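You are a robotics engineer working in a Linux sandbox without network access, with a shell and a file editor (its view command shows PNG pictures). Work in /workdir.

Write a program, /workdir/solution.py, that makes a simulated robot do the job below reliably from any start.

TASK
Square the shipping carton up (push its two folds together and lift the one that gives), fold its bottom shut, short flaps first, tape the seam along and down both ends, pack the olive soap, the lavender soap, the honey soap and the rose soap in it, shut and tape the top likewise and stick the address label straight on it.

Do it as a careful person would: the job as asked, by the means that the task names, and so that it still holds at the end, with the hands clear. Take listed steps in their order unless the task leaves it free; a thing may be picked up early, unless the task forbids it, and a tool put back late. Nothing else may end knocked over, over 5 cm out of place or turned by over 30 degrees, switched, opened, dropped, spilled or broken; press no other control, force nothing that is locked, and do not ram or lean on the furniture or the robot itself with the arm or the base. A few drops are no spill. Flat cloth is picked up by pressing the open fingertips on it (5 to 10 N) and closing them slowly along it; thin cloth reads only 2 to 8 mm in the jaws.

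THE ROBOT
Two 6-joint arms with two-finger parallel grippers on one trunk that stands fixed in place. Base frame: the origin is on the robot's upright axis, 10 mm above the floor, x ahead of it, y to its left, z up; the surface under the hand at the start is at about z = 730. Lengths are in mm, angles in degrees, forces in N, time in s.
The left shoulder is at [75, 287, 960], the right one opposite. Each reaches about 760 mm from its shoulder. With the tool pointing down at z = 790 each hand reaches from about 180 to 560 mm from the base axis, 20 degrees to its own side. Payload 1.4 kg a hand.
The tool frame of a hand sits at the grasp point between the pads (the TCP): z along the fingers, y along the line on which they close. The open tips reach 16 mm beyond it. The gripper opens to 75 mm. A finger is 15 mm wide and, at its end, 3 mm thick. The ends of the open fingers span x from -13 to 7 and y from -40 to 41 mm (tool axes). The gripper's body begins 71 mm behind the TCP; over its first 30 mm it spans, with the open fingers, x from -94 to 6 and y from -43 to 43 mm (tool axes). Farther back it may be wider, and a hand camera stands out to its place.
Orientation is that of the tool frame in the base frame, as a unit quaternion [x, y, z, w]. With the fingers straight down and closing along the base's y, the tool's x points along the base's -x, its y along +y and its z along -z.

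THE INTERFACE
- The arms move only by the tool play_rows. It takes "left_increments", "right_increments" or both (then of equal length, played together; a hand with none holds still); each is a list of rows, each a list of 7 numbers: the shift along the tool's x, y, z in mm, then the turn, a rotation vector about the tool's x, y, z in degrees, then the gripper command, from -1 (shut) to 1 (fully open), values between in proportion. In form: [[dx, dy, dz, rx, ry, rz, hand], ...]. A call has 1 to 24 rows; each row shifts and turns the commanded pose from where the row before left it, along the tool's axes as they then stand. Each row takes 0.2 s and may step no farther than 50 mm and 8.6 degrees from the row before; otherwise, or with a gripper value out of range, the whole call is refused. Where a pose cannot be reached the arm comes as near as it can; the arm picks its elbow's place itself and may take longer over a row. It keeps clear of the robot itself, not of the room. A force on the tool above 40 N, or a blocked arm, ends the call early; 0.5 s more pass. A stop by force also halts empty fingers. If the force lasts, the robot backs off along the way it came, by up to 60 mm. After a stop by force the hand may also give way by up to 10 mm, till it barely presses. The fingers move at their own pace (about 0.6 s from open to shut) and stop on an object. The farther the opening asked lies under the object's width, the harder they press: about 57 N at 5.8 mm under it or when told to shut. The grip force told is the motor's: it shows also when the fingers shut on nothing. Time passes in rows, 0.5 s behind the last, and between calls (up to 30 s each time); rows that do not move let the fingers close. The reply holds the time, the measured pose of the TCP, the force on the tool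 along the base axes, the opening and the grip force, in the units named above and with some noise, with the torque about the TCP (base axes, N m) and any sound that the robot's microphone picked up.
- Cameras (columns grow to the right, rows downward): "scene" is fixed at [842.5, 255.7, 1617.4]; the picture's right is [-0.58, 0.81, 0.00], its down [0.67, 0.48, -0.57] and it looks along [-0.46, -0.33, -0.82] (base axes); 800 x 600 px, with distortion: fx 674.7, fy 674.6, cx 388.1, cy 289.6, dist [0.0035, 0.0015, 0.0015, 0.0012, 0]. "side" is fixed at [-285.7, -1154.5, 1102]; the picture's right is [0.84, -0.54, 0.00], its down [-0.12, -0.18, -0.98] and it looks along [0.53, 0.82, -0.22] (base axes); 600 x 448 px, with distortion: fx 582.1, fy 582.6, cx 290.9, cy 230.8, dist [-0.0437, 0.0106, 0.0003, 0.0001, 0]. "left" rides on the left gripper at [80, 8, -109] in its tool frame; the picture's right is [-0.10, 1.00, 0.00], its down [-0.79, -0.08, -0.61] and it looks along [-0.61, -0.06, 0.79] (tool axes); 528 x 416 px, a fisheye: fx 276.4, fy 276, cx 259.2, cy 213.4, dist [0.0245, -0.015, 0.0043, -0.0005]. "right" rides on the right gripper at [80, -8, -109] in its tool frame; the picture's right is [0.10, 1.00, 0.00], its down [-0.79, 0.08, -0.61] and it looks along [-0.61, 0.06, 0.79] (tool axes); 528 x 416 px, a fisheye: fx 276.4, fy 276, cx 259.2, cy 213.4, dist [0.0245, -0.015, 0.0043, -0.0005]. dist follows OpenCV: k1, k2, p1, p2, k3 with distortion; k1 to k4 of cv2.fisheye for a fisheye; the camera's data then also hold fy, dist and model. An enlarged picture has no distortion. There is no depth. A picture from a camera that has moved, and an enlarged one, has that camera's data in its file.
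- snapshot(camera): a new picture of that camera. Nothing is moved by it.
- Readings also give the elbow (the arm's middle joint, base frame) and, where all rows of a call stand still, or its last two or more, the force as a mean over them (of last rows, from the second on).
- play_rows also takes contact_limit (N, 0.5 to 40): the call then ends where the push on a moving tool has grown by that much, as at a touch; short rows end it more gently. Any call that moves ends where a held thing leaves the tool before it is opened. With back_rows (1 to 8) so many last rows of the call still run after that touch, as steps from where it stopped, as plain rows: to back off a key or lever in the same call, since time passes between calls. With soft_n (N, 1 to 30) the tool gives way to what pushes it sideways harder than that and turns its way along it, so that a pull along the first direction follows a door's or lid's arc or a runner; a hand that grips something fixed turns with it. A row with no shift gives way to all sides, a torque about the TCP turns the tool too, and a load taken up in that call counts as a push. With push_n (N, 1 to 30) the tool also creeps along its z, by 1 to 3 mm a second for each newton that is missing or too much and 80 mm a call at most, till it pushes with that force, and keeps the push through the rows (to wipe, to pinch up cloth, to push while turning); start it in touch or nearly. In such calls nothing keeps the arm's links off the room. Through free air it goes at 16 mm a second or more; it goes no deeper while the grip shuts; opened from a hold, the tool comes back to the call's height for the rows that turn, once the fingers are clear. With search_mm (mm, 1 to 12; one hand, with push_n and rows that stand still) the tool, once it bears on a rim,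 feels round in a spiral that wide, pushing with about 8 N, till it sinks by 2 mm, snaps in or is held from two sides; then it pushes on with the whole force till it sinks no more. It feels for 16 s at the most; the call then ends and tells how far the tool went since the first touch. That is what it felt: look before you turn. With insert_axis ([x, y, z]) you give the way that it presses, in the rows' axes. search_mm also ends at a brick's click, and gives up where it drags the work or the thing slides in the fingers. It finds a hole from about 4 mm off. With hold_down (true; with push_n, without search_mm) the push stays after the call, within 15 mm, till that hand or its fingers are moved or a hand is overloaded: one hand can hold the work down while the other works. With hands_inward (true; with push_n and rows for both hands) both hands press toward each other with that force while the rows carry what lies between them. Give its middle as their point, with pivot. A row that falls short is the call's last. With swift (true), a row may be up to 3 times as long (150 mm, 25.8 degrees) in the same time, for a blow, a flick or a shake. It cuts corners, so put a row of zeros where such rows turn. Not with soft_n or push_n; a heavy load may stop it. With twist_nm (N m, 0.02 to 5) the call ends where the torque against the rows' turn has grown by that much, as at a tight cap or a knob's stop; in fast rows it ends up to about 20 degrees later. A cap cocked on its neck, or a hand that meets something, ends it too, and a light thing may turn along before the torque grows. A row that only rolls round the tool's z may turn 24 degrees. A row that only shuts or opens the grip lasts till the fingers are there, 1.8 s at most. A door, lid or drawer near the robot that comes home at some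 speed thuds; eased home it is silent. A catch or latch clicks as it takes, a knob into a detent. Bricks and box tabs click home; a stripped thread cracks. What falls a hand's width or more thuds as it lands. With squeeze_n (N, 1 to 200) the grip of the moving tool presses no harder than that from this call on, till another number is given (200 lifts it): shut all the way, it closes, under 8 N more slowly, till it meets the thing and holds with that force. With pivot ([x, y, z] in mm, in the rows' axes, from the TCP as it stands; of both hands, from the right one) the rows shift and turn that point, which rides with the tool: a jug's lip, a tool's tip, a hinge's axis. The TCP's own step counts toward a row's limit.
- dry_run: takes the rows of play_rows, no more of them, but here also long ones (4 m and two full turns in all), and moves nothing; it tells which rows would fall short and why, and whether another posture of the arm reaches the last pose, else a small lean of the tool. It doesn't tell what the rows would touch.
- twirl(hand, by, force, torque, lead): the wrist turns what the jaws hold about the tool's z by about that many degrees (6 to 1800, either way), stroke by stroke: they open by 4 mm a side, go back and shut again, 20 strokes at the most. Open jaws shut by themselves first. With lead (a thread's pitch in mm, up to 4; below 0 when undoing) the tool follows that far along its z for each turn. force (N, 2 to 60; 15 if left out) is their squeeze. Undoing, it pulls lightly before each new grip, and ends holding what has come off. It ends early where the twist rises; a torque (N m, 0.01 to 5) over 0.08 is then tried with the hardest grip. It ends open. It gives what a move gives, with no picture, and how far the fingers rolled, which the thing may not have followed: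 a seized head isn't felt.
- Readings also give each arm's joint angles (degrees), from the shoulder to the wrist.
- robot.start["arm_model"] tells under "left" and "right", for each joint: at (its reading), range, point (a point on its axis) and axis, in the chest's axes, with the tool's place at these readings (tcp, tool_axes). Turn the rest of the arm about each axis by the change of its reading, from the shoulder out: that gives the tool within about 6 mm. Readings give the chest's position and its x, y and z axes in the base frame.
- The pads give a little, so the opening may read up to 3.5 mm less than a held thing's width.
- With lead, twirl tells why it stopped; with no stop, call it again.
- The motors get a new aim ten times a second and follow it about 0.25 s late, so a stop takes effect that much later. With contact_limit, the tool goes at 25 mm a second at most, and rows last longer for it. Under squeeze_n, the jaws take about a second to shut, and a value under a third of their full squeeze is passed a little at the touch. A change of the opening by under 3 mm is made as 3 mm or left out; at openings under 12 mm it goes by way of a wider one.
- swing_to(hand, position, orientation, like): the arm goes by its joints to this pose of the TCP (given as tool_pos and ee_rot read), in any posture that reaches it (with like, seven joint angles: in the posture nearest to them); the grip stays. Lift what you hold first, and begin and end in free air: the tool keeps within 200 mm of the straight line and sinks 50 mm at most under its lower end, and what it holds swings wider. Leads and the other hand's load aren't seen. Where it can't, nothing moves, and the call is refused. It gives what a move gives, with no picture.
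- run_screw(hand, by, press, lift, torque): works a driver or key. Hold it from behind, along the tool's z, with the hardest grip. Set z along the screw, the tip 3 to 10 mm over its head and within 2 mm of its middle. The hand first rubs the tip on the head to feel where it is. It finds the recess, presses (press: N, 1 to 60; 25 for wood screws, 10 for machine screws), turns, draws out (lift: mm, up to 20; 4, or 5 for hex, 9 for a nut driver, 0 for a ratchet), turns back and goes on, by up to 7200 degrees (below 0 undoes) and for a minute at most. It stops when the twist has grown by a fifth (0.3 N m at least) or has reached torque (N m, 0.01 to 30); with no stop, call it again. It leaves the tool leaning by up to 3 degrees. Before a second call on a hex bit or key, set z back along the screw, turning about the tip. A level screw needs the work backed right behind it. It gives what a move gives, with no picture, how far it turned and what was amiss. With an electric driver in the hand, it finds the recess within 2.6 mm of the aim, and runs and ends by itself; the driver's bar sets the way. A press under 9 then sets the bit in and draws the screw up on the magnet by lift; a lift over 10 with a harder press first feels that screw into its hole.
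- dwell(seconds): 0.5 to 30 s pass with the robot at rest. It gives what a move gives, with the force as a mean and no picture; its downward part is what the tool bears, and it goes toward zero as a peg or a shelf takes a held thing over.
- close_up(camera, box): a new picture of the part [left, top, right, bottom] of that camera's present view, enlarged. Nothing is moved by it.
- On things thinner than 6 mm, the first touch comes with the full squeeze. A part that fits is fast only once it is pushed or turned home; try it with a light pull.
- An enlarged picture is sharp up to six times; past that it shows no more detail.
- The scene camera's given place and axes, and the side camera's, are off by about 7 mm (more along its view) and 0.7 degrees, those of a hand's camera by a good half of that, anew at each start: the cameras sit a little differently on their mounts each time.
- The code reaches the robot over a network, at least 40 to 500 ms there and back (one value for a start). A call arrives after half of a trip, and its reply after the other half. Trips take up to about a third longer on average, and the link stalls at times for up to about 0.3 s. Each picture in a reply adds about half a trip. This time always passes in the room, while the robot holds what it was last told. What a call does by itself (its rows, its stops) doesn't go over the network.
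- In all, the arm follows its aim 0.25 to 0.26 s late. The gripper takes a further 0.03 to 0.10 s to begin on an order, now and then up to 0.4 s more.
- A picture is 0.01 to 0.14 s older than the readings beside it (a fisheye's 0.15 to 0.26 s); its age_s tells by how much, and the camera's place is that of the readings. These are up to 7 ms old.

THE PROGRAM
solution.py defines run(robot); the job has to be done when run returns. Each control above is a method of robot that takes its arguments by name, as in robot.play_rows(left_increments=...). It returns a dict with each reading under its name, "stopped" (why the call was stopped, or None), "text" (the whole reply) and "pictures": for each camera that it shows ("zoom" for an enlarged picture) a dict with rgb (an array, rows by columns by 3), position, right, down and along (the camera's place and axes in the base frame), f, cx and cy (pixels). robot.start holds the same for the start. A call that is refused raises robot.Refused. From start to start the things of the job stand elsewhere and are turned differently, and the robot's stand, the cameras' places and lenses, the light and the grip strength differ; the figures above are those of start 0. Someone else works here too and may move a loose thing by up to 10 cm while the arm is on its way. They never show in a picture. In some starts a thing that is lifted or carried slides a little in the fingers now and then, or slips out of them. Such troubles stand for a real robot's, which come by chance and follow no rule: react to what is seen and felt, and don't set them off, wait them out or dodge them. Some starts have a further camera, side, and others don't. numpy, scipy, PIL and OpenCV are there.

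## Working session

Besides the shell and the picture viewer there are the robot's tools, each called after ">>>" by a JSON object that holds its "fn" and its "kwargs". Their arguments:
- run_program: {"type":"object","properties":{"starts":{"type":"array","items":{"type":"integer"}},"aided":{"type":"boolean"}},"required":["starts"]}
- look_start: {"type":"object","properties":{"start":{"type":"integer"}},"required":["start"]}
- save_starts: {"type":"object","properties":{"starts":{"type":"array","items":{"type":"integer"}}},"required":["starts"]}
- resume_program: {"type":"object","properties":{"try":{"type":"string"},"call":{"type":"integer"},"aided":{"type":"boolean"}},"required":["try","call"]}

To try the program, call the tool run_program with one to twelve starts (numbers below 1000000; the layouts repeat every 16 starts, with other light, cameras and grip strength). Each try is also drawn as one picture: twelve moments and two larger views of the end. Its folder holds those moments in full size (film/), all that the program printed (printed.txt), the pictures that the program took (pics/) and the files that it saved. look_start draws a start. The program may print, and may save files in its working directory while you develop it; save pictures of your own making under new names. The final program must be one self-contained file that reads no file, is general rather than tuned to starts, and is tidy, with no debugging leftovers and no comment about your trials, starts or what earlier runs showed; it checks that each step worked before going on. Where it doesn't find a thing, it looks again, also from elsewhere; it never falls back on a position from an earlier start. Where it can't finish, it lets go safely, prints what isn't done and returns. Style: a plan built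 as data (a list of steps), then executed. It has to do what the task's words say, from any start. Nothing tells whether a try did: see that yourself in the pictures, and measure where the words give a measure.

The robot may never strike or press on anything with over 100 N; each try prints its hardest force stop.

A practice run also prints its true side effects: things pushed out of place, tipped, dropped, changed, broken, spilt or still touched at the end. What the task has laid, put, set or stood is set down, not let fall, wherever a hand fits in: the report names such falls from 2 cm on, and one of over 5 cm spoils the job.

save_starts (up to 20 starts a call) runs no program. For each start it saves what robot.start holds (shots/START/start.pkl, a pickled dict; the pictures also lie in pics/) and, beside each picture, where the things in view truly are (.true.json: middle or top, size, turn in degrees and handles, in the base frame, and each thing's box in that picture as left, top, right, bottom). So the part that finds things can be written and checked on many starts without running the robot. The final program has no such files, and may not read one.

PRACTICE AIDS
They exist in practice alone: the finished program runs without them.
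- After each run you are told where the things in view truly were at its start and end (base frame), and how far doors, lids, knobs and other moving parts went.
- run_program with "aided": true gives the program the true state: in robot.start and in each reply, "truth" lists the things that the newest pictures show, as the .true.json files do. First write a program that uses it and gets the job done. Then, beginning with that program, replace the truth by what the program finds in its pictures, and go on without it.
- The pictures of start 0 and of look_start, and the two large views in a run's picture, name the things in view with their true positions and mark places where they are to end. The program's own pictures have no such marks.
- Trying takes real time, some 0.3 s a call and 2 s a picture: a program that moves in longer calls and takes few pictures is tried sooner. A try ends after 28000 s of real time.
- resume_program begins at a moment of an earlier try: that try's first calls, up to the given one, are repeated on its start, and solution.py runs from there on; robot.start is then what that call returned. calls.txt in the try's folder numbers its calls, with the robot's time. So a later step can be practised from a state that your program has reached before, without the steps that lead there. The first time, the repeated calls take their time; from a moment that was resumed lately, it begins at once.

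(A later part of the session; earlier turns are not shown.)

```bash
    log('  berth', ways[int(np.argmin(np.abs(low - path[1]).sum((1, 2))))], I(Room(rig.table, sides).ease("right", [path], 62)))
    return path[1]


def pack(job, name):
    rig, scene = job.rig, job.scene
    if name in job.packed:
        return
    job.see(name)
    room = Room(rig.table, rig.solids(name))
    if grasp_marks(room, "right", scene[name], PACK_GRASP)[1].max() < 6:
        spots = free_spots(job, name)
        spots = spots[(from_base("left", spots) < 640) & (from_base("right", spots) < 570)]
        worth = grasp_marks(room, "right", spots, PACK_GRASP)[1].max(1)
        shift_soap(job, name, spots[worth > 8], (worth - from_base("left", spots) / 60)[worth > 8])
    grasps, marks = grasp_marks(room, "right", scene[name], PACK_GRASP)
    check(marks.max() > -50, f"the right hand cannot take the {name} soap")
    low = berth_pose(rig, job.box, len(job.packed))
    take_soap(job, "right", name, grasps[marks.argmax()], PACK_GRASP)
    leave_soap(job, "right", low, rig.table + 220 - low[2, 3])
    job.packed.append(name)
    job.see_carton(["right"])
E
cat > src/j_label.py <<'E'


# ---------------------------------------------------------------- the label

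LABEL_TIP = vec(-28, 0, 0)  # where the fingertips hold it, from its middle


def label_grasp(skew, way, dip):
    """The tool on the label's free end, one finger above and one below it."""
    return touching(LABEL_TIP, rotv(Z * skew) @ axes(X * cs(dip) - Z * sn(dip), way * Z))


def stick_label(job):
    pass
E
cat > src/k_site.py <<'E'


# ---------------------------------------------------------------- where to work

BOX_BODY = lattice((-114, -79, 0), (114, 79, 170))


def sites(rig, xs, ys, yaws):
    return np.array([pose((x, y, rig.table), rotv(Z * yaw)) for x, y, yaw in product(xs, ys, yaws)])


def yaws_of(poses):
    return np.degrees(np.arctan2(poses[:, 1, 0], poses[:, 0, 0]))


def space(rig, poses, body):
    """How far a body stays from the things that are not to be moved."""
    return distance(carried(poses, body), rig.solids("carton", *SOAPS)).min(-1)


def wanting(value, least, plenty):
    """A penalty that is nothing where there is plenty, and huge under the least."""
    return 6 * step(value, plenty, least) + 100 * (value < least) + np.maximum(0, least - value)


def first_workable(poses, dislike, rehearse, what):
    for k in np.argsort(dislike)[:40]:
        try:
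            rehearse(poses[k])
        except Trouble:
            continue
        log('  site', what, I(poses[k][:2, 3]), round(heading(poses[k][:3, 0])), 'dislike', round(dislike[k], 1), 'best', round(dislike.min(), 1))
        return poses[k]
    raise Trouble(f"there is no room to {what}")


def work_site(job):
    rig = job.rig
    boxes = sites(rig, range(400, 521, 10), range(-300, 41, 20), range(-64, -45, 3))
    taping = np.minimum(*(stroke_marks(rig, boxes @ shift(0, 0, rim + 4), SOAPS) for rim in (RIM_BOTTOM_UP, RIM_UPRIGHT)))
    taping = np.minimum(taping, 2 * pick_marks(rig, job.scene["gun"])) - np.abs(GUN_PITCHES - 20) / 5
    dislike = (wanting(space(rig, boxes, BOX_BODY), 18, 50) + wanting(taping.max(1), 1, 18)
               + wanting(job.scene.inland(carried(boxes, BOX_BODY)).min(1), -15, 25)
               + np.abs(yaws_of(boxes) + 53) / 3 + np.linalg.norm(boxes[:, :2, 3] - (425, -150), axis=1) / 30)

    def rehearse(box):
        grasp = GUN_GRASPS[taping[np.abs(boxes - box).sum((1, 2)).argmin()].argmax()]
        for rim in (RIM_BOTTOM_UP, RIM_UPRIGHT):
            wedge_way(rig, box, rim, SOAPS)
            brace_way(rig, box @ shift(0, 0, rim + 4), grasp, SOAPS)
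        for rim, k in product((RIM_BOTTOM_UP, RIM_UPRIGHT), range(4)):
            ramp_way(rig, box, rim, k, SOAPS)

    return first_workable(boxes, dislike, rehearse, "shut the carton")


def turning_site(job):
    rig, work = job.rig, job.sites["work"]
    boxes = sites(rig, range(320, 481, 15), range(-240, 81, 25), (-100, -88, -76))
    dislike = (wanting(space(rig, boxes, ROLL_ROOM), 12, 45) + wanting(job.scene.inland(carried(boxes, BOX_BODY)).min(1), -25, 15)
               + np.abs(yaws_of(boxes) + 88) / 4 + np.linalg.norm(boxes[:, :2, 3] - (390, -90), axis=1) / 30)

    def rehearse(box):
        clasp_ways(rig, shove_stops(work, box, RIM_BOTTOM_UP), SOAPS)
        for roll in ROLLS:
            stops, box = roll_stops(box, *roll)
            clasp_ways(rig, stops, SOAPS)

    return first_workable(boxes, dislike, rehearse, "turn the carton over")


def squaring_site(job):
    rig, flat = job.rig, job.lying
    poses = np.concatenate([[flat], sites(rig, range(320, 501, 15), range(-280, 81, 20), range(-104, -63, 8))])
    room = Room(rig.table, rig.solids("carton", *SOAPS))
    marks = [(room.ease(side, (poses[:, None, None] @ ways[:, ::every]).reshape(len(poses) * len(ways), -1, 4, 4), opening)
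              .reshape(len(poses), -1) - LEANING_DISLIKE).max(1)
             for side, ways, every, opening in (("left", HOLD_WAYS, 3, 0), ("right", LIFT_WAYS, 3, 75), ("right", BEND_WAYS, 7, 0))]
    rising = np.vstack([apply(tipped(a), TUBE_BODY[::2]) for a in (20, 40, 60, 75)])
    dislike = (wanting(np.minimum(space(rig, poses, FLAT_BODY), space(rig, poses, rising)), 12, 40)
               + wanting(job.scene.inland(carried(poses, TUBE_BODY)).min(1), -10, 15) + 2 * wanting(np.min(marks, axis=0), 3, 20)
               + np.abs(yaws_of(poses) + 88) / 8 + np.linalg.norm((poses - flat)[:, :2, 3], axis=1) / 80)
    dislike[0] -= 4
    return first_workable(poses, dislike, lambda lying: job.either_hand(lying @ STAND_WAYS, "", 45, 0), "square the carton")


def choose_sites(job):
    job.sites["work"] = work_site(job)
    job.sites["turn"] = turning_site(job)
    job.sites["square"] = squaring_site(job)


def make_room(job):
    """Move the soaps that lie where the carton or the hands have to go."""
    scene, work, turning, square = job.scene, job.sites["work"], job.sites["turn"], job.sites["square"]
    zones = [block(blend(work, turning, s), (-134, -99, 0), (134, 99, 50)) for s in (0, 0.5)]
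    zones.append(block(turning, (-140, -175, 0), (140, 190, 50)))
    if job.box is None:
        zones += [block(square, (-170, -55, 0), (320, 55, 50)), block(square, (-132, -135, 0), (132, 150, 50))]
        zones += [block(blend(job.lying, square, s), (-111 - 18 * s, -121 - 18 * s, 0), (261 + 18 * s, 121 + 18 * s, 50))
                  for s in (0.33, 0.67, 1)]
    for _ in range(6):
        in_way = [name for name in SOAPS if distance(apply(scene[name], SOAP_OUTLINE), zones).min() < 0]
        if not in_way:
            return
        name = max(in_way, key=lambda name: max(grasp_marks(Room(job.rig.table, job.rig.solids(name)), side, scene[name],
                                                            soap_grasp(-15))[1].max() for side in SIDES))
        job.see(name)
        spots = free_spots(job, name, zones)
        shift_soap(job, name, spots, np.minimum(distance(spots[:, :3, 3], zones), 110) / 15
                   - np.linalg.norm((spots - scene[name])[:, :2, 3], axis=1) / 60)
    raise Trouble("a soap is still in the way")


def look_round(job):
    """Calibrate the arms on the table's things, and find them all."""
    rig, scene = job.rig, job.scene
    views, disagreement = survey(rig)
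    check(disagreement < 0.6, "the pictures of the table do not agree")
    record(job, 'survey', views)
    find_all(job, views)


def find_all(job, views):
    rig, scene = job.rig, job.scene
    for view in views:
        note_robot(view, rig[view.side].mount @ rig[view.side].mount_error)
    scene.find_table(views)
    missing = [name for name in KINDS if name not in scene.places and not scene.find(name, views)]
    if missing:
        views = [job.watch(SIDES, [(450, y, rig.table)], 66, 420) for y in (250, 0, -250, -500)]
    for name in missing:
        check(scene.find(name, views), f"the {name} is not to be seen")
    job.note_tube(scene["carton"], 2)
E
cat > src/z_plan.py <<'E'


# ---------------------------------------------------------------- the plan

def shutting(end):
    return [(f"fold the first short {end} flap", fold_short, 0), (f"fold the second short {end} flap", fold_short, 2),
            (f"fold the long {end} flaps", fold_long), (f"tape the {end}", tape)]


PLAN = [
    ("find the things", look_round),
    ("choose where to work", choose_sites),
    ("move the soaps out of the way", make_room),
    ("look at the flat carton", Job.see_carton),
    ("slide the flat carton within reach", drag_flat),
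    ("open the carton", open_tube),
    ("square the carton", overbend),
    ("stand the carton bottom up", stand_up),
    ("bring the carton before the hands", set_box),
    *shutting("bottom"),
    ("bring the carton to where it is turned over", shove_box, "turn"),
    ("roll the carton onto its side", roll_box, 0),
    ("roll the carton onto its bottom", roll_box, 1),
    ("bring the carton back before the hands", set_box),
    *[(f"pack the {name} soap", pack, name) for name in SOAPS],
    *shutting("top"),
    ("stick the label on", stick_label),
]
E
cat > dev/stand.py <<'E'

OFFLINE=bool(os.environ.get('OFFLINE')); PICS=True
def state_of(job): return dict({k:v for k,v in vars(job).items() if k not in('rig','scene')},scene={k:v for k,v in vars(job.scene).items() if k!='rig'})
def record(job,kind,views,**more):
    if OFFLINE: return
    spy=job.rig.robot; V=[]
    for v in views: d={k:a for k,a in vars(v).items() if k not in('tints','clear','sparse_rays')}; d['rgb']=cv2.imencode('.png',v.rgb)[1]; V.append(d)
    pickle.dump(dict(kind=kind,views=V,T={n:t for n,t in spy.T.items() if t['n']>spy.moved},allT=spy.T,state=state_of(job),zero=ZERO_ERRORS,table=job.rig.table,things=job.rig.things,hands={h:vars(job.rig[h]) for h in SIDES},**more),open(f'rec_{spy.n:04d}_{kind}.pkl','wb'))
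JOB=[None]
def rel(A,B): T=inv(A)@B; return I([*T[:2,3],wrap(heading(T[:3,0]),180)])
def log_fit(scene,name,views,near,place,shown,amiss):
    if near is not None: record(JOB[0],name,views,near=near,place=place); log(f'  [{scene.rig.robot.n}] {name} {views[-1].side[0]} d {rel(near,place)} q {shown*100:.0f}/{amiss*100:.0f}')
    elif shown<.45 or amiss>.1: log('  weak',name,round(shown,2),round(amiss,2))
def log_carton(job,views,state,shown,amiss,worked):
    record(job,'carton',views,got=state,worked=worked); old=job.lying if job.box is None else job.box; spy=job.rig.robot; T={n:t for n,t in spy.T.items() if t['n']>spy.moved}; tr=''
    if job.box is None: tr=[T[n]['now'] for n in('left wall','right wall') if n in T][:1]
    else:
        tr=['?']*4
        for n,t in T.items():
            if ('bottom' if job.rim>130 else 'top')+' flap' in n: tr[int(round(heading(apply(inv(state[0]),t['pivot']))/90))%4]=f"{t['now']:.0f}"
        tr=','.join(tr)
    log(f'  [{spy.n}] carton {views[-1].side[0]} {I(state[0][:2,3])},{heading(state[0][:3,0]):.0f} d {rel(old,state[0])} a {I(np.ravel(state[1]))} true {tr} q {shown*100:.0f}/{amiss*100:.0f}')
def log_held(job,view,values,shown,amiss):
    record(job,'held',[view]); log(f'  [{job.rig.robot.n}] held',I(values),f'q {shown*100:.0f}/{amiss*100:.0f}')
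def log_roller(job,top,stops):
    h=job.rig['right']; p=apply(h.pose@h.held,ROLLER)
    if len(stops)>1: log('   roller',I(apply(inv(top),p)-(stops[-1][0],0,stops[-1][1])),'at',I(stops[-1]))
    if len(stops)==2: DEV(job,'roll',(),p,380)
def DEV(job,tag,hs=(),p=None,size=480,cam='scene'):
    rig=job.rig
    if OFFLINE: return
    if hs: show(rig,tag,hs)
    if PICS: rig.robot.zoom(cam,(apply(job.lying,(60,0,60)) if job.box is None else apply(job.box,(0,0,job.rim))) if p is None else p,size,tag.split()[0])
def keep_job(job,name): keep(job.rig,name,state=state_of(job))
def load_job(robot,path):
    rig,spy,d=load(robot,path); z=dict(ZERO_ERRORS); job=Job(spy); ZERO_ERRORS.update(z); job.rig=job.scene.rig=rig; st=dict(d['state']); vars(job.scene).update(st.pop('scene')); vars(job).update(st); return job
def dev_run(robot,first=0,last=99,path=None,tries=1):
    job=JOB[0]=load_job(robot,f'{path}/s{first}') if path else Job(Spy(robot))
    for k,(what,do,*args) in list(enumerate(PLAN))[first:last]:
        if k>first: keep_job(job,f's{k}')
        log(f'#{k} [{job.rig.robot.n}] {job.rig.reply["time_s"]:.0f}s',what)
        for job.attempt in range(tries):
            try: do(job,*args); break
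            except Trouble as e: log('TROUBLE',e)
            except Exception: log(traceback.format_exc()[-900:]); return
        else: DEV(job,'fail'); return
    keep_job(job,f's{k+1}'); log(f'#{k+1} [{job.rig.robot.n}] end')
E
sed -i "s/; log('KEPT',name,'at call',rig.robot.n)//" dev/base.py
cat > dev/fake.py <<'E'
"""offline dry run of the whole PLAN on cached scenes: perfect tracking, no pictures. usage: fake.py layout [first last]"""
import os,sys,pickle,time; os.environ['OFFLINE']='1'; os.environ['OMP_NUM_THREADS']=os.environ['OPENBLAS_NUM_THREADS']='1'; os.chdir('/tmp'); sys.path.insert(0,'/workdir')
import solution as S, numpy as np
class Fake:
    class Refused(Exception): pass
    def __init__(s,d):
        s.T={h:d['hands'][h]['aim'].copy() for h in S.SIDES}; s.w={h:d['hands'][h]['width'] for h in S.SIDES}; s.t=0; s.start=s.r()
    def r(s):
        o=dict(stopped=None,text='time_s',pictures={},time_s=s.t)
        for h in S.SIDES:
            o.update({h+'_joint angles':S.joints_told(h,S.inverse(h,s.T[h])[0]),h+'_tool_pos':s.T[h][:3,3].copy(),h+'_wrist_force':[0,0,0],h+'_moment':[0,0,0],h+'_gripper_width':s.w[h]})
        return o
    def play_rows(s,**k):
        for h in S.SIDES:
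            for r in k.get(h+'_increments',[]):
                assert np.linalg.norm(r[:3])<=50 and np.linalg.norm(r[3:6])<=8.6
                s.T[h]=s.T[h]@S.pose(r[:3],S.rotv(r[3:6])); s.w[h]=round((r[6]+1)*37.5,1); n=len(k[h+'_increments'])
        s.t+=.2*n+.8; return s.r()
    def dwell(s,seconds): s.t+=seconds+.3; return s.r()
real=S.check
S.check=lambda f,m:real(f or not m.startswith(('no ','there is no','the right hand cannot')),m)
S.Job.look=lambda *a,**k:None; S.Scene.find=lambda *a:True; S.Scene.layers=lambda *a:None; S.fit_tube=lambda v,l,a,b:(a,b,1,0); S.fit_box=lambda v,l,b,r,a,w:(b,a,1,0)
S.log_carton=S.see_held_gun=S.log_roller=lambda *a:None; S.taped_share=lambda *a:1; S.Rig.feel_table=lambda *a:0
exec(open('/workdir/dev/fake_more.py').read())
out=[]; S.log=lambda *a:out.append(' '.join(map(str,a)).strip()) if str(a[0]).strip().startswith(tuple(os.environ.get('SHOW','site').split(','))) else None
d=pickle.load(open(f'/workdir/dev/scenes/{sys.argv[1]}.pkl','rb')); f=Fake(d); job=S.Job(S.Spy(f)); rig=job.rig; rig.table=d['table']; S.ZERO_ERRORS.update(d['zero'])
for h in S.SIDES: rig[h].mount=d['hands'][h]['mount']
for n,P in d['places'].items(): job.scene.note(n,P,S.WALLS if n=='walls' else None)
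job.scene.corner=d['places']['walls']; job.note_tube(job.scene['carton'],2); t0=time.time()
for k,(what,do,*args) in list(enumerate(S.PLAN))[1:int(sys.argv[2]) if sys.argv[2:] else 99]:
    try: do(job,*args)
    except S.Trouble as e:
        import traceback; out.append(f'FAIL #{k} {what}: {e} @'+'>'.join(x.name for x in traceback.extract_tb(e.__traceback__)[1:])); pickle.dump((S.state_of(job),{h:vars(rig[h]) for h in S.SIDES},rig.things),open(f'/tmp/fail{sys.argv[1]}.pkl','wb')); break
print(f'L{sys.argv[1]} robot {f.t:.0f}s cpu {time.time()-t0:.0f}s','|'.join(out).replace(' the carton','').replace('site ','').replace('dislike ',''))
E
touch dev/fake_more.py; cat > dev/fakes.sh <<'E'
#!/bin/bash
cd /workdir; L=${1:-$(ls dev/scenes | sed 's/.pkl//' | sort -n)}; echo $L | tr ' ' '\n' | xargs -P2 -I{} sh -c "python3 dev/fake.py {} $2 2>&1 | tail -5"
E
chmod +x dev/fakes.sh; echo "def run(robot): dev_run(robot)" > dev/exp.py; dev/mk.sh dev/exp.py && dev/fakes.sh "4"
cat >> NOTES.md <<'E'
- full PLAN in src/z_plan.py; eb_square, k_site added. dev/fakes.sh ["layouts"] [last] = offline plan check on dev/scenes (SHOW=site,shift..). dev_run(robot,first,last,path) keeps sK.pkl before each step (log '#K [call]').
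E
```

```text
L4 robot 82s cpu 14s shut 420,-140 -52 110.3 best 110.3|turn over 395,-115 -88 0.8 best 0.8|square 365,-100 -64 5.7 best -0.0|FAIL #6 square: the left hand has no clear way to the lower flap @overbend>choose
```

```bash
cd /workdir && ls && wc -l src/* dev/*.py dev/*.sh
```

```text
__pycache__
dev
old
pics
runs
shots
solution.py
src
start0
   199 src/a_kin.py
   158 src/ab_room.py
   235 src/b_rig.py
   210 src/c_cal.py
   247 src/d_see.py
   109 src/dd_things.py
    81 src/de_carton.py
   136 src/e_job.py
   160 src/eb_square.py
   154 src/f_flaps.py
   165 src/g_tape.py
    60 src/h_turn.py
   121 src/i_soap.py
    14 src/j_label.py
   134 src/k_site.py
    28 src/z_plan.py
    71 dev/ba.py
    23 dev/ba2.py
    29 dev/ba3.py
    26 dev/ba4.py
    28 dev/ba5.py
    36 dev/ba6.py
    57 dev/base.py
    37 dev/design.py
     1 dev/exp.py
    39 dev/exp1.py
    23 dev/exp2.py
    23 dev/exp_close.py
    14 dev/exp_long.py
    34 dev/fake.py
     0 dev/fake_more.py
    19 dev/help.py
  2211 dev/lib.py
    15 dev/map.py
    14 dev/mont.py
    24 dev/scenes.py
    47 dev/stand.py
    12 dev/t.py
    27 dev/t1.py
    20 dev/t2.py
    20 dev/t3.py
    14 dev/t4.py
    23 dev/t5.py
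    58 dev/u.py
     2 dev/fakes.sh
     4 dev/last.sh
     2 dev/mk.sh
  5164 total
```

```bash
cd /workdir && cat src/a_kin.py src/ab_room.py
```

```text
import math
from itertools import product

import numpy as np
import cv2
from scipy.spatial.transform import Rotation
from scipy.optimize import least_squares
from scipy.sparse.csgraph import dijkstra

X, Y, Z = np.eye(3)
SIDES = ("left", "right")
OTHER = {"left": "right", "right": "left"}


def vec(*a):
    return np.array(a, float)


def unit(v):
    v = np.asarray(v, float)
    return v / np.linalg.norm(v)


def rotv(v):
    """Rotation matrix of a rotation vector in degrees."""
    return cv2.Rodrigues(np.radians(np.asarray(v, float)))[0]


def logr(R):
    return Rotation.from_matrix(R).as_rotvec(degrees=True)


def pose(p=(0, 0, 0), R=None):
    T = np.eye(4)
    T[:3, 3] = p
    if R is not None:
        T[:3, :3] = R
    return T


def shift(x=0.0, y=0.0, z=0.0):
    return pose((x, y, z))


def turn(axis, angle, about=(0, 0, 0)):
    R = rotv(np.asarray(axis, float) * angle)
    return pose(about - R @ np.asarray(about, float), R)


def inv(T):
    return pose(-T[:3, :3].T @ T[:3, 3], T[:3, :3].T)


def apply(T, p):
    return np.asarray(p, float) @ T[:3, :3].T + T[:3, 3]


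def axes(z, y):
    """Tool axes with the fingers along z that close as nearly as can be along y."""
    z = unit(z)
    x = unit(np.cross(y, z))
    return np.column_stack([x, np.cross(z, x), z])


def blend(A, B, s):
    R = A[:3, :3] @ rotv(s * logr(A[:3, :3].T @ B[:3, :3]))
    return pose(A[:3, 3] + s * (B[:3, 3] - A[:3, 3]), R)


def apart(A, B):
    """Distance and angle between two poses."""
    return np.linalg.norm(A[:3, 3] - B[:3, 3]), np.linalg.norm(logr(A[:3, :3].T @ B[:3, :3]))


def wrap(a, period=360.0):
    return (a + period / 2) % period - period / 2


def heading(v):
    return math.degrees(math.atan2(v[1], v[0]))


def sn(angle):
    return math.sin(math.radians(angle))


def cs(angle):
    return math.cos(math.radians(angle))


def level(angle):
    return vec(cs(angle), sn(angle), 0)


def down(yaw=0.0):
    return axes(-Z, level(yaw + 90))


TIP = (0, 0, 16)


def touching(p, R, own=TIP):
    """The tool pose with these axes that has one of the tool's own points at p."""
    return pose(p - R @ vec(*own), R)


ARM_BASE = {"left": vec(60, 300, 960), "right": vec(60, -300, 960)}
LINKS = np.array([[20, 0, 0], [0, 0, 264], [-60, 0, 245], [0, 0, 74], [0, 0, 0], [44, 0, 166.3]], float)
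JOINT_AXES = np.array([Z, Y, Y, Y, -X, Z])
JOINT_LOW = vec(-148, -88, 2, -88, -88, -118)
JOINT_HIGH = vec(148, 118, 175, 88, 88, 118)
ZERO_ERRORS = {side: np.zeros(6) for side in SIDES}  # true less read joint angles; the calibration fills them in


def joints_read(side, reading):
    q = reading[side + "_joint angles"]
    s = 1 if side == "right" else -1
    return vec(s * q[0], q[1], q[3], q[4], s * (90 - q[5]), s * q[6])


def joints_told(side, q):
    s = 1 if side == "right" else -1
    return [float(v) for v in (s * q[0], q[1], 0, q[2], q[3], 90 - s * q[4], s * q[5])]


def hinge(axis, angles):
    """Rotation matrices about one axis, for an array of angles in degrees."""
    a = np.radians(angles)[..., None, None]
    K = np.array([[0, -axis[2], axis[1]], [axis[2], 0, -axis[0]], [-axis[1], axis[0], 0]])
    return np.eye(3) + np.sin(a) * K + (1 - np.cos(a)) * (K @ K)


def chain(side, q):
    """Frames at the six joints (after their turn) and at the tool, for one or many sets of joint angles."""
    q = np.asarray(q, float)
    frames = np.tile(np.eye(4), (7, *q.shape[:-1], 1, 1))
    p, R = ARM_BASE[side], np.eye(3)
    for j in range(7):
        if j < 6:
            R = R @ hinge(JOINT_AXES[j], q[..., j])
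        frames[j, ..., :3, :3], frames[j, ..., :3, 3] = R, p
        p = p + R @ LINKS[min(j, 5)]
    return frames


def forward(side, q):
    return chain(side, q)[6]


def inverse(side, T):
    """Joint angles for one or many tool poses, and how far they stay inside their ranges (negative: out of reach)."""
    R = T[..., :3, :3]
    w = T[..., :3, 3] - R @ LINKS[5] - ARM_BASE[side]
    q1 = np.degrees(np.arctan2(w[..., 1], w[..., 0]))
    R = hinge(Z, -q1) @ R
    q5 = np.degrees(np.arcsin(np.clip(R[..., 1, 2], -1, 1)))
    pitch = (np.arctan2(R[..., 0, 2], R[..., 2, 2]) + 0.5) % (2 * np.pi) - 0.5
    r = np.hypot(w[..., 0], w[..., 1]) - 20 - 74 * np.sin(pitch)
    h = w[..., 2] - 74 * np.cos(pitch)
    d, a, b = np.hypot(r, h), 264.0, math.hypot(245, 60)
    bend = np.arccos(np.clip((d * d - a * a - b * b) / (2 * a * b), -1, 1))
    q2 = np.degrees(np.arctan2(r, h) - np.arctan2(b * np.sin(bend), a + b * np.cos(bend)))
    q3 = np.degrees(bend + math.atan2(60, 245))
    pitch = np.degrees(pitch)
    R = hinge(X, q5) @ hinge(Y, -pitch) @ R
    q = np.stack([q1, q2, q3, pitch - q2 - q3, q5, np.degrees(np.arctan2(R[..., 1, 0], R[..., 0, 0]))], axis=-1)
    read = q - ZERO_ERRORS[side]
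    return q, np.minimum(np.minimum(read - JOINT_LOW, JOINT_HIGH - read).min(-1), (a + b - d - 8) / 2)


LINK_MASS = vec(0.15, 1.47, 0.98, 0.47, 0.40, 0.75)
LINK_MIDDLE = np.array([[10, 0, 0], [0, 0, 132], [-54, 0, 122], [0, 0, 55], [-35, 0, 3], [0, 0, 75]], float)
JOINT_GIVE = vec(0, 0.03, 0.04, 0.28, 0.42, 0)
JOINT_PLAY = vec(0, 0, 0, 0.07, 0.07, 0)


def sag(side, q):
    """Degrees by which the joints yield to the arm's weight, unseen by the motors."""
    frames = chain(side, q)
    middles = np.array([apply(T, m) for T, m in zip(frames, LINK_MIDDLE)])
    torque = np.zeros(6)
    for j in range(6):
        arm = LINK_MASS[j:] @ (middles[j:] - frames[j][:3, 3])
        torque[j] = 9.81e-3 * vec(-arm[1], arm[0], 0) @ frames[j][:3, :3] @ JOINT_AXES[j]
    return JOINT_GIVE * torque + JOINT_PLAY * np.tanh(torque / 0.03)


JOINT_STIFFNESS = vec(260, 200, 280, 8.5, 9, 8)


def lean(side, T, loads):
    """The pose to ask for so that the soft joints leave the tool at T, exerting forces at points of its own."""
    q = inverse(side, T)[0]
    frames = chain(side, q)[:6]
    turning = np.einsum("jab,jb->ja", frames[:, :3, :3], JOINT_AXES)
    torque = sum(np.cross(turning, apply(T, at) - frames[:, :3, 3]) @ force for force, at in loads) / 1000
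    q = q + np.degrees(torque / JOINT_STIFFNESS)
    q[4] = np.clip(q[4], -89, 89)
    return forward(side, q)


# ---------------------------------------------------------------- keeping clear

class Trouble(Exception):
    """A step did not come out as it should."""


def check(fact, otherwise):
    if not fact:
        raise Trouble(otherwise)


def block(place, low, high):
    """A solid box, given by two opposite corners in the axes of a pose."""
    low, high = vec(*low), vec(*high)
    return inv(place @ pose((low + high) / 2)), np.abs(high - low) / 2


BEAM = block(np.eye(4), (-100, -440, 700), (140, 440, 895))
NO_LOAD = np.zeros((0, 4))
FINGER = np.array([(6, 3, 16), (-6, 3, 16), (6, 6, 0), (-19, 6, 0), (6, 12, -16), (-14, 12, -16), (-34, 12, -16),
                   (7, 20, -33), (-20, 20, -33), (-52, 20, -33), (8, 28, -50), (-18, 28, -50), (-44, 28, -50),
                   (-72, 26, -44), (-94, 28, -52)], float)  # x, thickness, z
FINGERS = np.array([(x, s * y, z, 0) for x, thickness, z in FINGER for y in (0, thickness) for s in (-1, 1)])
PALM = np.array([(x, y, z, 0) for x in (-94, -68, -42, -16, 9) for y in (-43, 43) for z in (-68, -87)]
                + [(-44, 0, z, 30) for z in (-105, -135, -170)] + [(x, 0, -123, 9) for x in (5, 25, 45, 65)]
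                + [(-78, 0, -90, 18), (-5, 0, -75, 14), (86, 0, -121, 22)], float)  # balls: x, y, z, radius
ARM = [(1, (0, 0, 90, 40)), (1, (0, 0, 180, 40)), (2, (0, 0, 0, 55)), (2, (-60, 0, 40, 40)), (2, (-60, 0, 95, 35)),
       (2, (-60, 0, 145, 35)), (2, (-60, 0, 195, 35)), (3, (0, 30, 0, 38)), (3, (0, -30, 0, 38)),
       (3, (-62, 0, 74, 40)), (3, (-62, 0, 50, 38))]  # joint, ball
FIST = np.array([(0, 0, 0, 25), (-20, 0, -35, 42), (-20, 0, -70, 50), (-65, 0, -70, 50), (-44, 0, -120, 35),
                 (-44, 0, -165, 35), (35, 0, -123, 15), (86, 0, -121, 22)], float)
ATTITUDES = np.array([rotv(Z * way) @ rotv(Y * -tilt) @ rotv(Z * (roll - way)) @ down()
                      for tilt in range(12, 76, 8) for way in range(0, 360, 15) for roll in range(0, 360, 15)])


def fingertips(normal, slope=15):
    """Poses that touch a plane through the origin with the very tips of the shut fingers."""
    own = np.vstack([FINGERS, PALM])
    heights = normal @ ATTITUDES @ (own[:, :3] - TIP).T - own[:, 3]
    lowest = heights[:, :8].min(1)
    rise = (heights[:, 8:] - lowest[:, None]) / np.linalg.norm(own[8:, :3] - TIP, axis=1)
    return np.array([touching(-lowest[k] * normal, ATTITUDES[k]) for k in np.flatnonzero(rise.min(1) > sn(slope))])


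def placed(side, q, own):
    """Centres and radii of the arm's balls and of those that ride with the tool, at one or many postures."""
    frames = chain(side, q)
    tool = own[..., :3] @ np.swapaxes(frames[6][..., :3, :3], -1, -2) + frames[6][..., None, :3, 3]
    arm = np.stack([frames[j][..., :3, :3] @ ball[:3] + frames[j][..., :3, 3] for j, ball in ARM], axis=-2)
    return np.concatenate([tool, arm], axis=-2), np.r_[own.reshape(-1, *own.shape[-2:])[0, :, 3], [ball[3] for _, ball in ARM]]


def bulk(side, q, load=NO_LOAD):
    return placed(side, q, np.vstack([FIST, load]))


def sweep(side, poses, load=NO_LOAD):
    centres, radii = bulk(side, inverse(side, np.array(poses))[0], load)
    return centres.reshape(-1, 3), np.tile(radii, len(centres))


def hidden(eyes, points, balls):
    """Whether a ball lies between each eye and each point."""
    line = points - eyes[..., None, :]
    off = balls[0] - eyes[..., None, :]
    length = (line**2).sum(-1)[..., None]
    both = line @ np.swapaxes(off, -1, -2)
    s = np.clip(both / length, 0, 1)
    return ((off**2).sum(-1)[..., None, :] - 2 * s * both + s * s * length < balls[1]**2).any(-1)


def distance(points, solids):
    """How far points lie outside the nearest of the solids (negative: inside)."""
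    least = np.full(np.shape(points)[:-1], 999.0)
    for inside, half in solids:
        d = np.abs(apply(inside, points)) - half
        least = np.minimum(least, np.linalg.norm(np.maximum(d, 0), axis=-1) + np.minimum(d.max(-1), 0))
    return least


def lattice(low, high, gap=45):
    return np.array(list(product(*(np.linspace(a, b, 2 + int((b - a) / gap)) for a, b in zip(low, high)))))


def carried(poses, points):
    """Points given in the axes of a pose, at each of many poses."""
    poses = np.asarray(poses)
    return np.asarray(points, float) @ np.swapaxes(poses[..., :3, :3], -1, -2) + poses[..., None, :3, 3]


class Room:
    """The obstacles round one arm."""

    def __init__(self, table, solids, other=None):
        self.table, self.solids, self.other = table, solids, other

    def clearance(self, side, q, opening=0.0, load=NO_LOAD):
        own = np.vstack([FINGERS, PALM, load])
        spread = np.zeros(own.shape)
        spread[:len(FINGERS), 1] = np.resize((-0.5, 0.5), len(FINGERS))
        points, radii = placed(side, q, own + np.multiply.outer(opening, spread))
        least = (distance(points, self.solids) - radii).min(-1)
        # The table's height is known better than the rest, and the fingertips may touch it.
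        least = np.minimum(least, 3 * (points[..., 16:, 2] - radii[16:] - self.table).min(-1))
        if self.other is not None:
            points, radii = bulk(side, q, load)
            gaps = np.linalg.norm(points[..., None, :] - self.other[0], axis=-1) - self.other[1] - radii[:, None]
            least = np.minimum(least, gaps.min((-1, -2)))
        return least

    def ease(self, side, paths, opening=0.0, load=NO_LOAD):
        """A mark for each path, from its least clearance and joint margin; one over zero can be gone."""
        q, margin = inverse(side, np.asarray(paths))
        marks = 1.5 * margin.min(-1)
        fit = marks > 0
        if fit.any():
            both = np.stack([marks[fit], self.clearance(side, q[fit], opening, load).min(-1)])
            marks[fit] = np.minimum(both, 18).min(0) + 0.1 * np.minimum(both, 30).min(0) + 0.02 * np.minimum(both, 50).sum(0)
        return marks

    def choose(self, side, paths, what, opening=0.0, load=NO_LOAD, dislike=0.0, judged=slice(None)):
        """The easiest of some paths, judged by all or some of their poses."""
        paths = np.asarray(paths)
        marks = self.ease(side, paths[:, judged], opening, load)
        if marks.max() < 1:
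            raise Trouble(f"the {side} hand has no clear way to {what}")
        return paths[np.where(marks < 1, -999, marks - dislike).argmax()]

    def route(self, side, start, end, opening, load):
        """Poses to go through by the joints, from one pose to another."""
        ends = [start, end]
        near = [shift(0, 0, up) @ T @ shift(0, 0, -back) for T in ends for up, back in
                ((0, 60), (0, 130), (70, 0), (150, 0), (240, 0), (100, 80))]
        q, margin = inverse(side, np.array(ends + near))
        high = [(a, *rest) for a in (q[0, 0], q[1, 0], 0) for rest in ((-5, 85, 55, 0, 0), (-25, 115, 45, 0, 0))]
        raised = [np.clip(a - lift, JOINT_LOW + 5, JOINT_HIGH - 5) for a in q[:2]
                  for lift in (vec(0, 15, 0, 0, 0, 0), vec(0, 35, 0, 0, 0, 0))]
        nodes = np.vstack([q[:2], q[2:][margin[2:] > 5], high, raised])
        wanted = min(25, self.clearance(side, q[:2], opening, load).min() - 1)
        costs = np.abs((nodes[:, None] - nodes) * (1.5, 1.5, 1, 1, 1, 1)).max(-1) + 8
        least = np.full(costs.shape, np.nan)
        while True:
            before = dijkstra(costs, indices=0, return_predecessors=True)[1]
            way = [1]
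            while way[0] != 0:
                way.insert(0, before[way[0]])
            untried = [(a, b) for a, b in zip(way, way[1:]) if np.isnan(least[a, b])]
            if not untried:
                break
            for a, b in untried:
                steps = np.linspace(nodes[a], nodes[b], int(costs[a, b] / 2))
                least[a, b] = self.clearance(side, steps, opening, load).min()
                costs[a, b] += 20 * max(0, wanted - least[a, b]) + 1000 * (least[a, b] < min(wanted, 2) - 3)
        if least[way[:-1], way[1:]].min() < min(wanted, 2) - 3:
            raise Trouble(f"the {side} hand finds no clear way")
        return forward(side, nodes[way[1:]])
```

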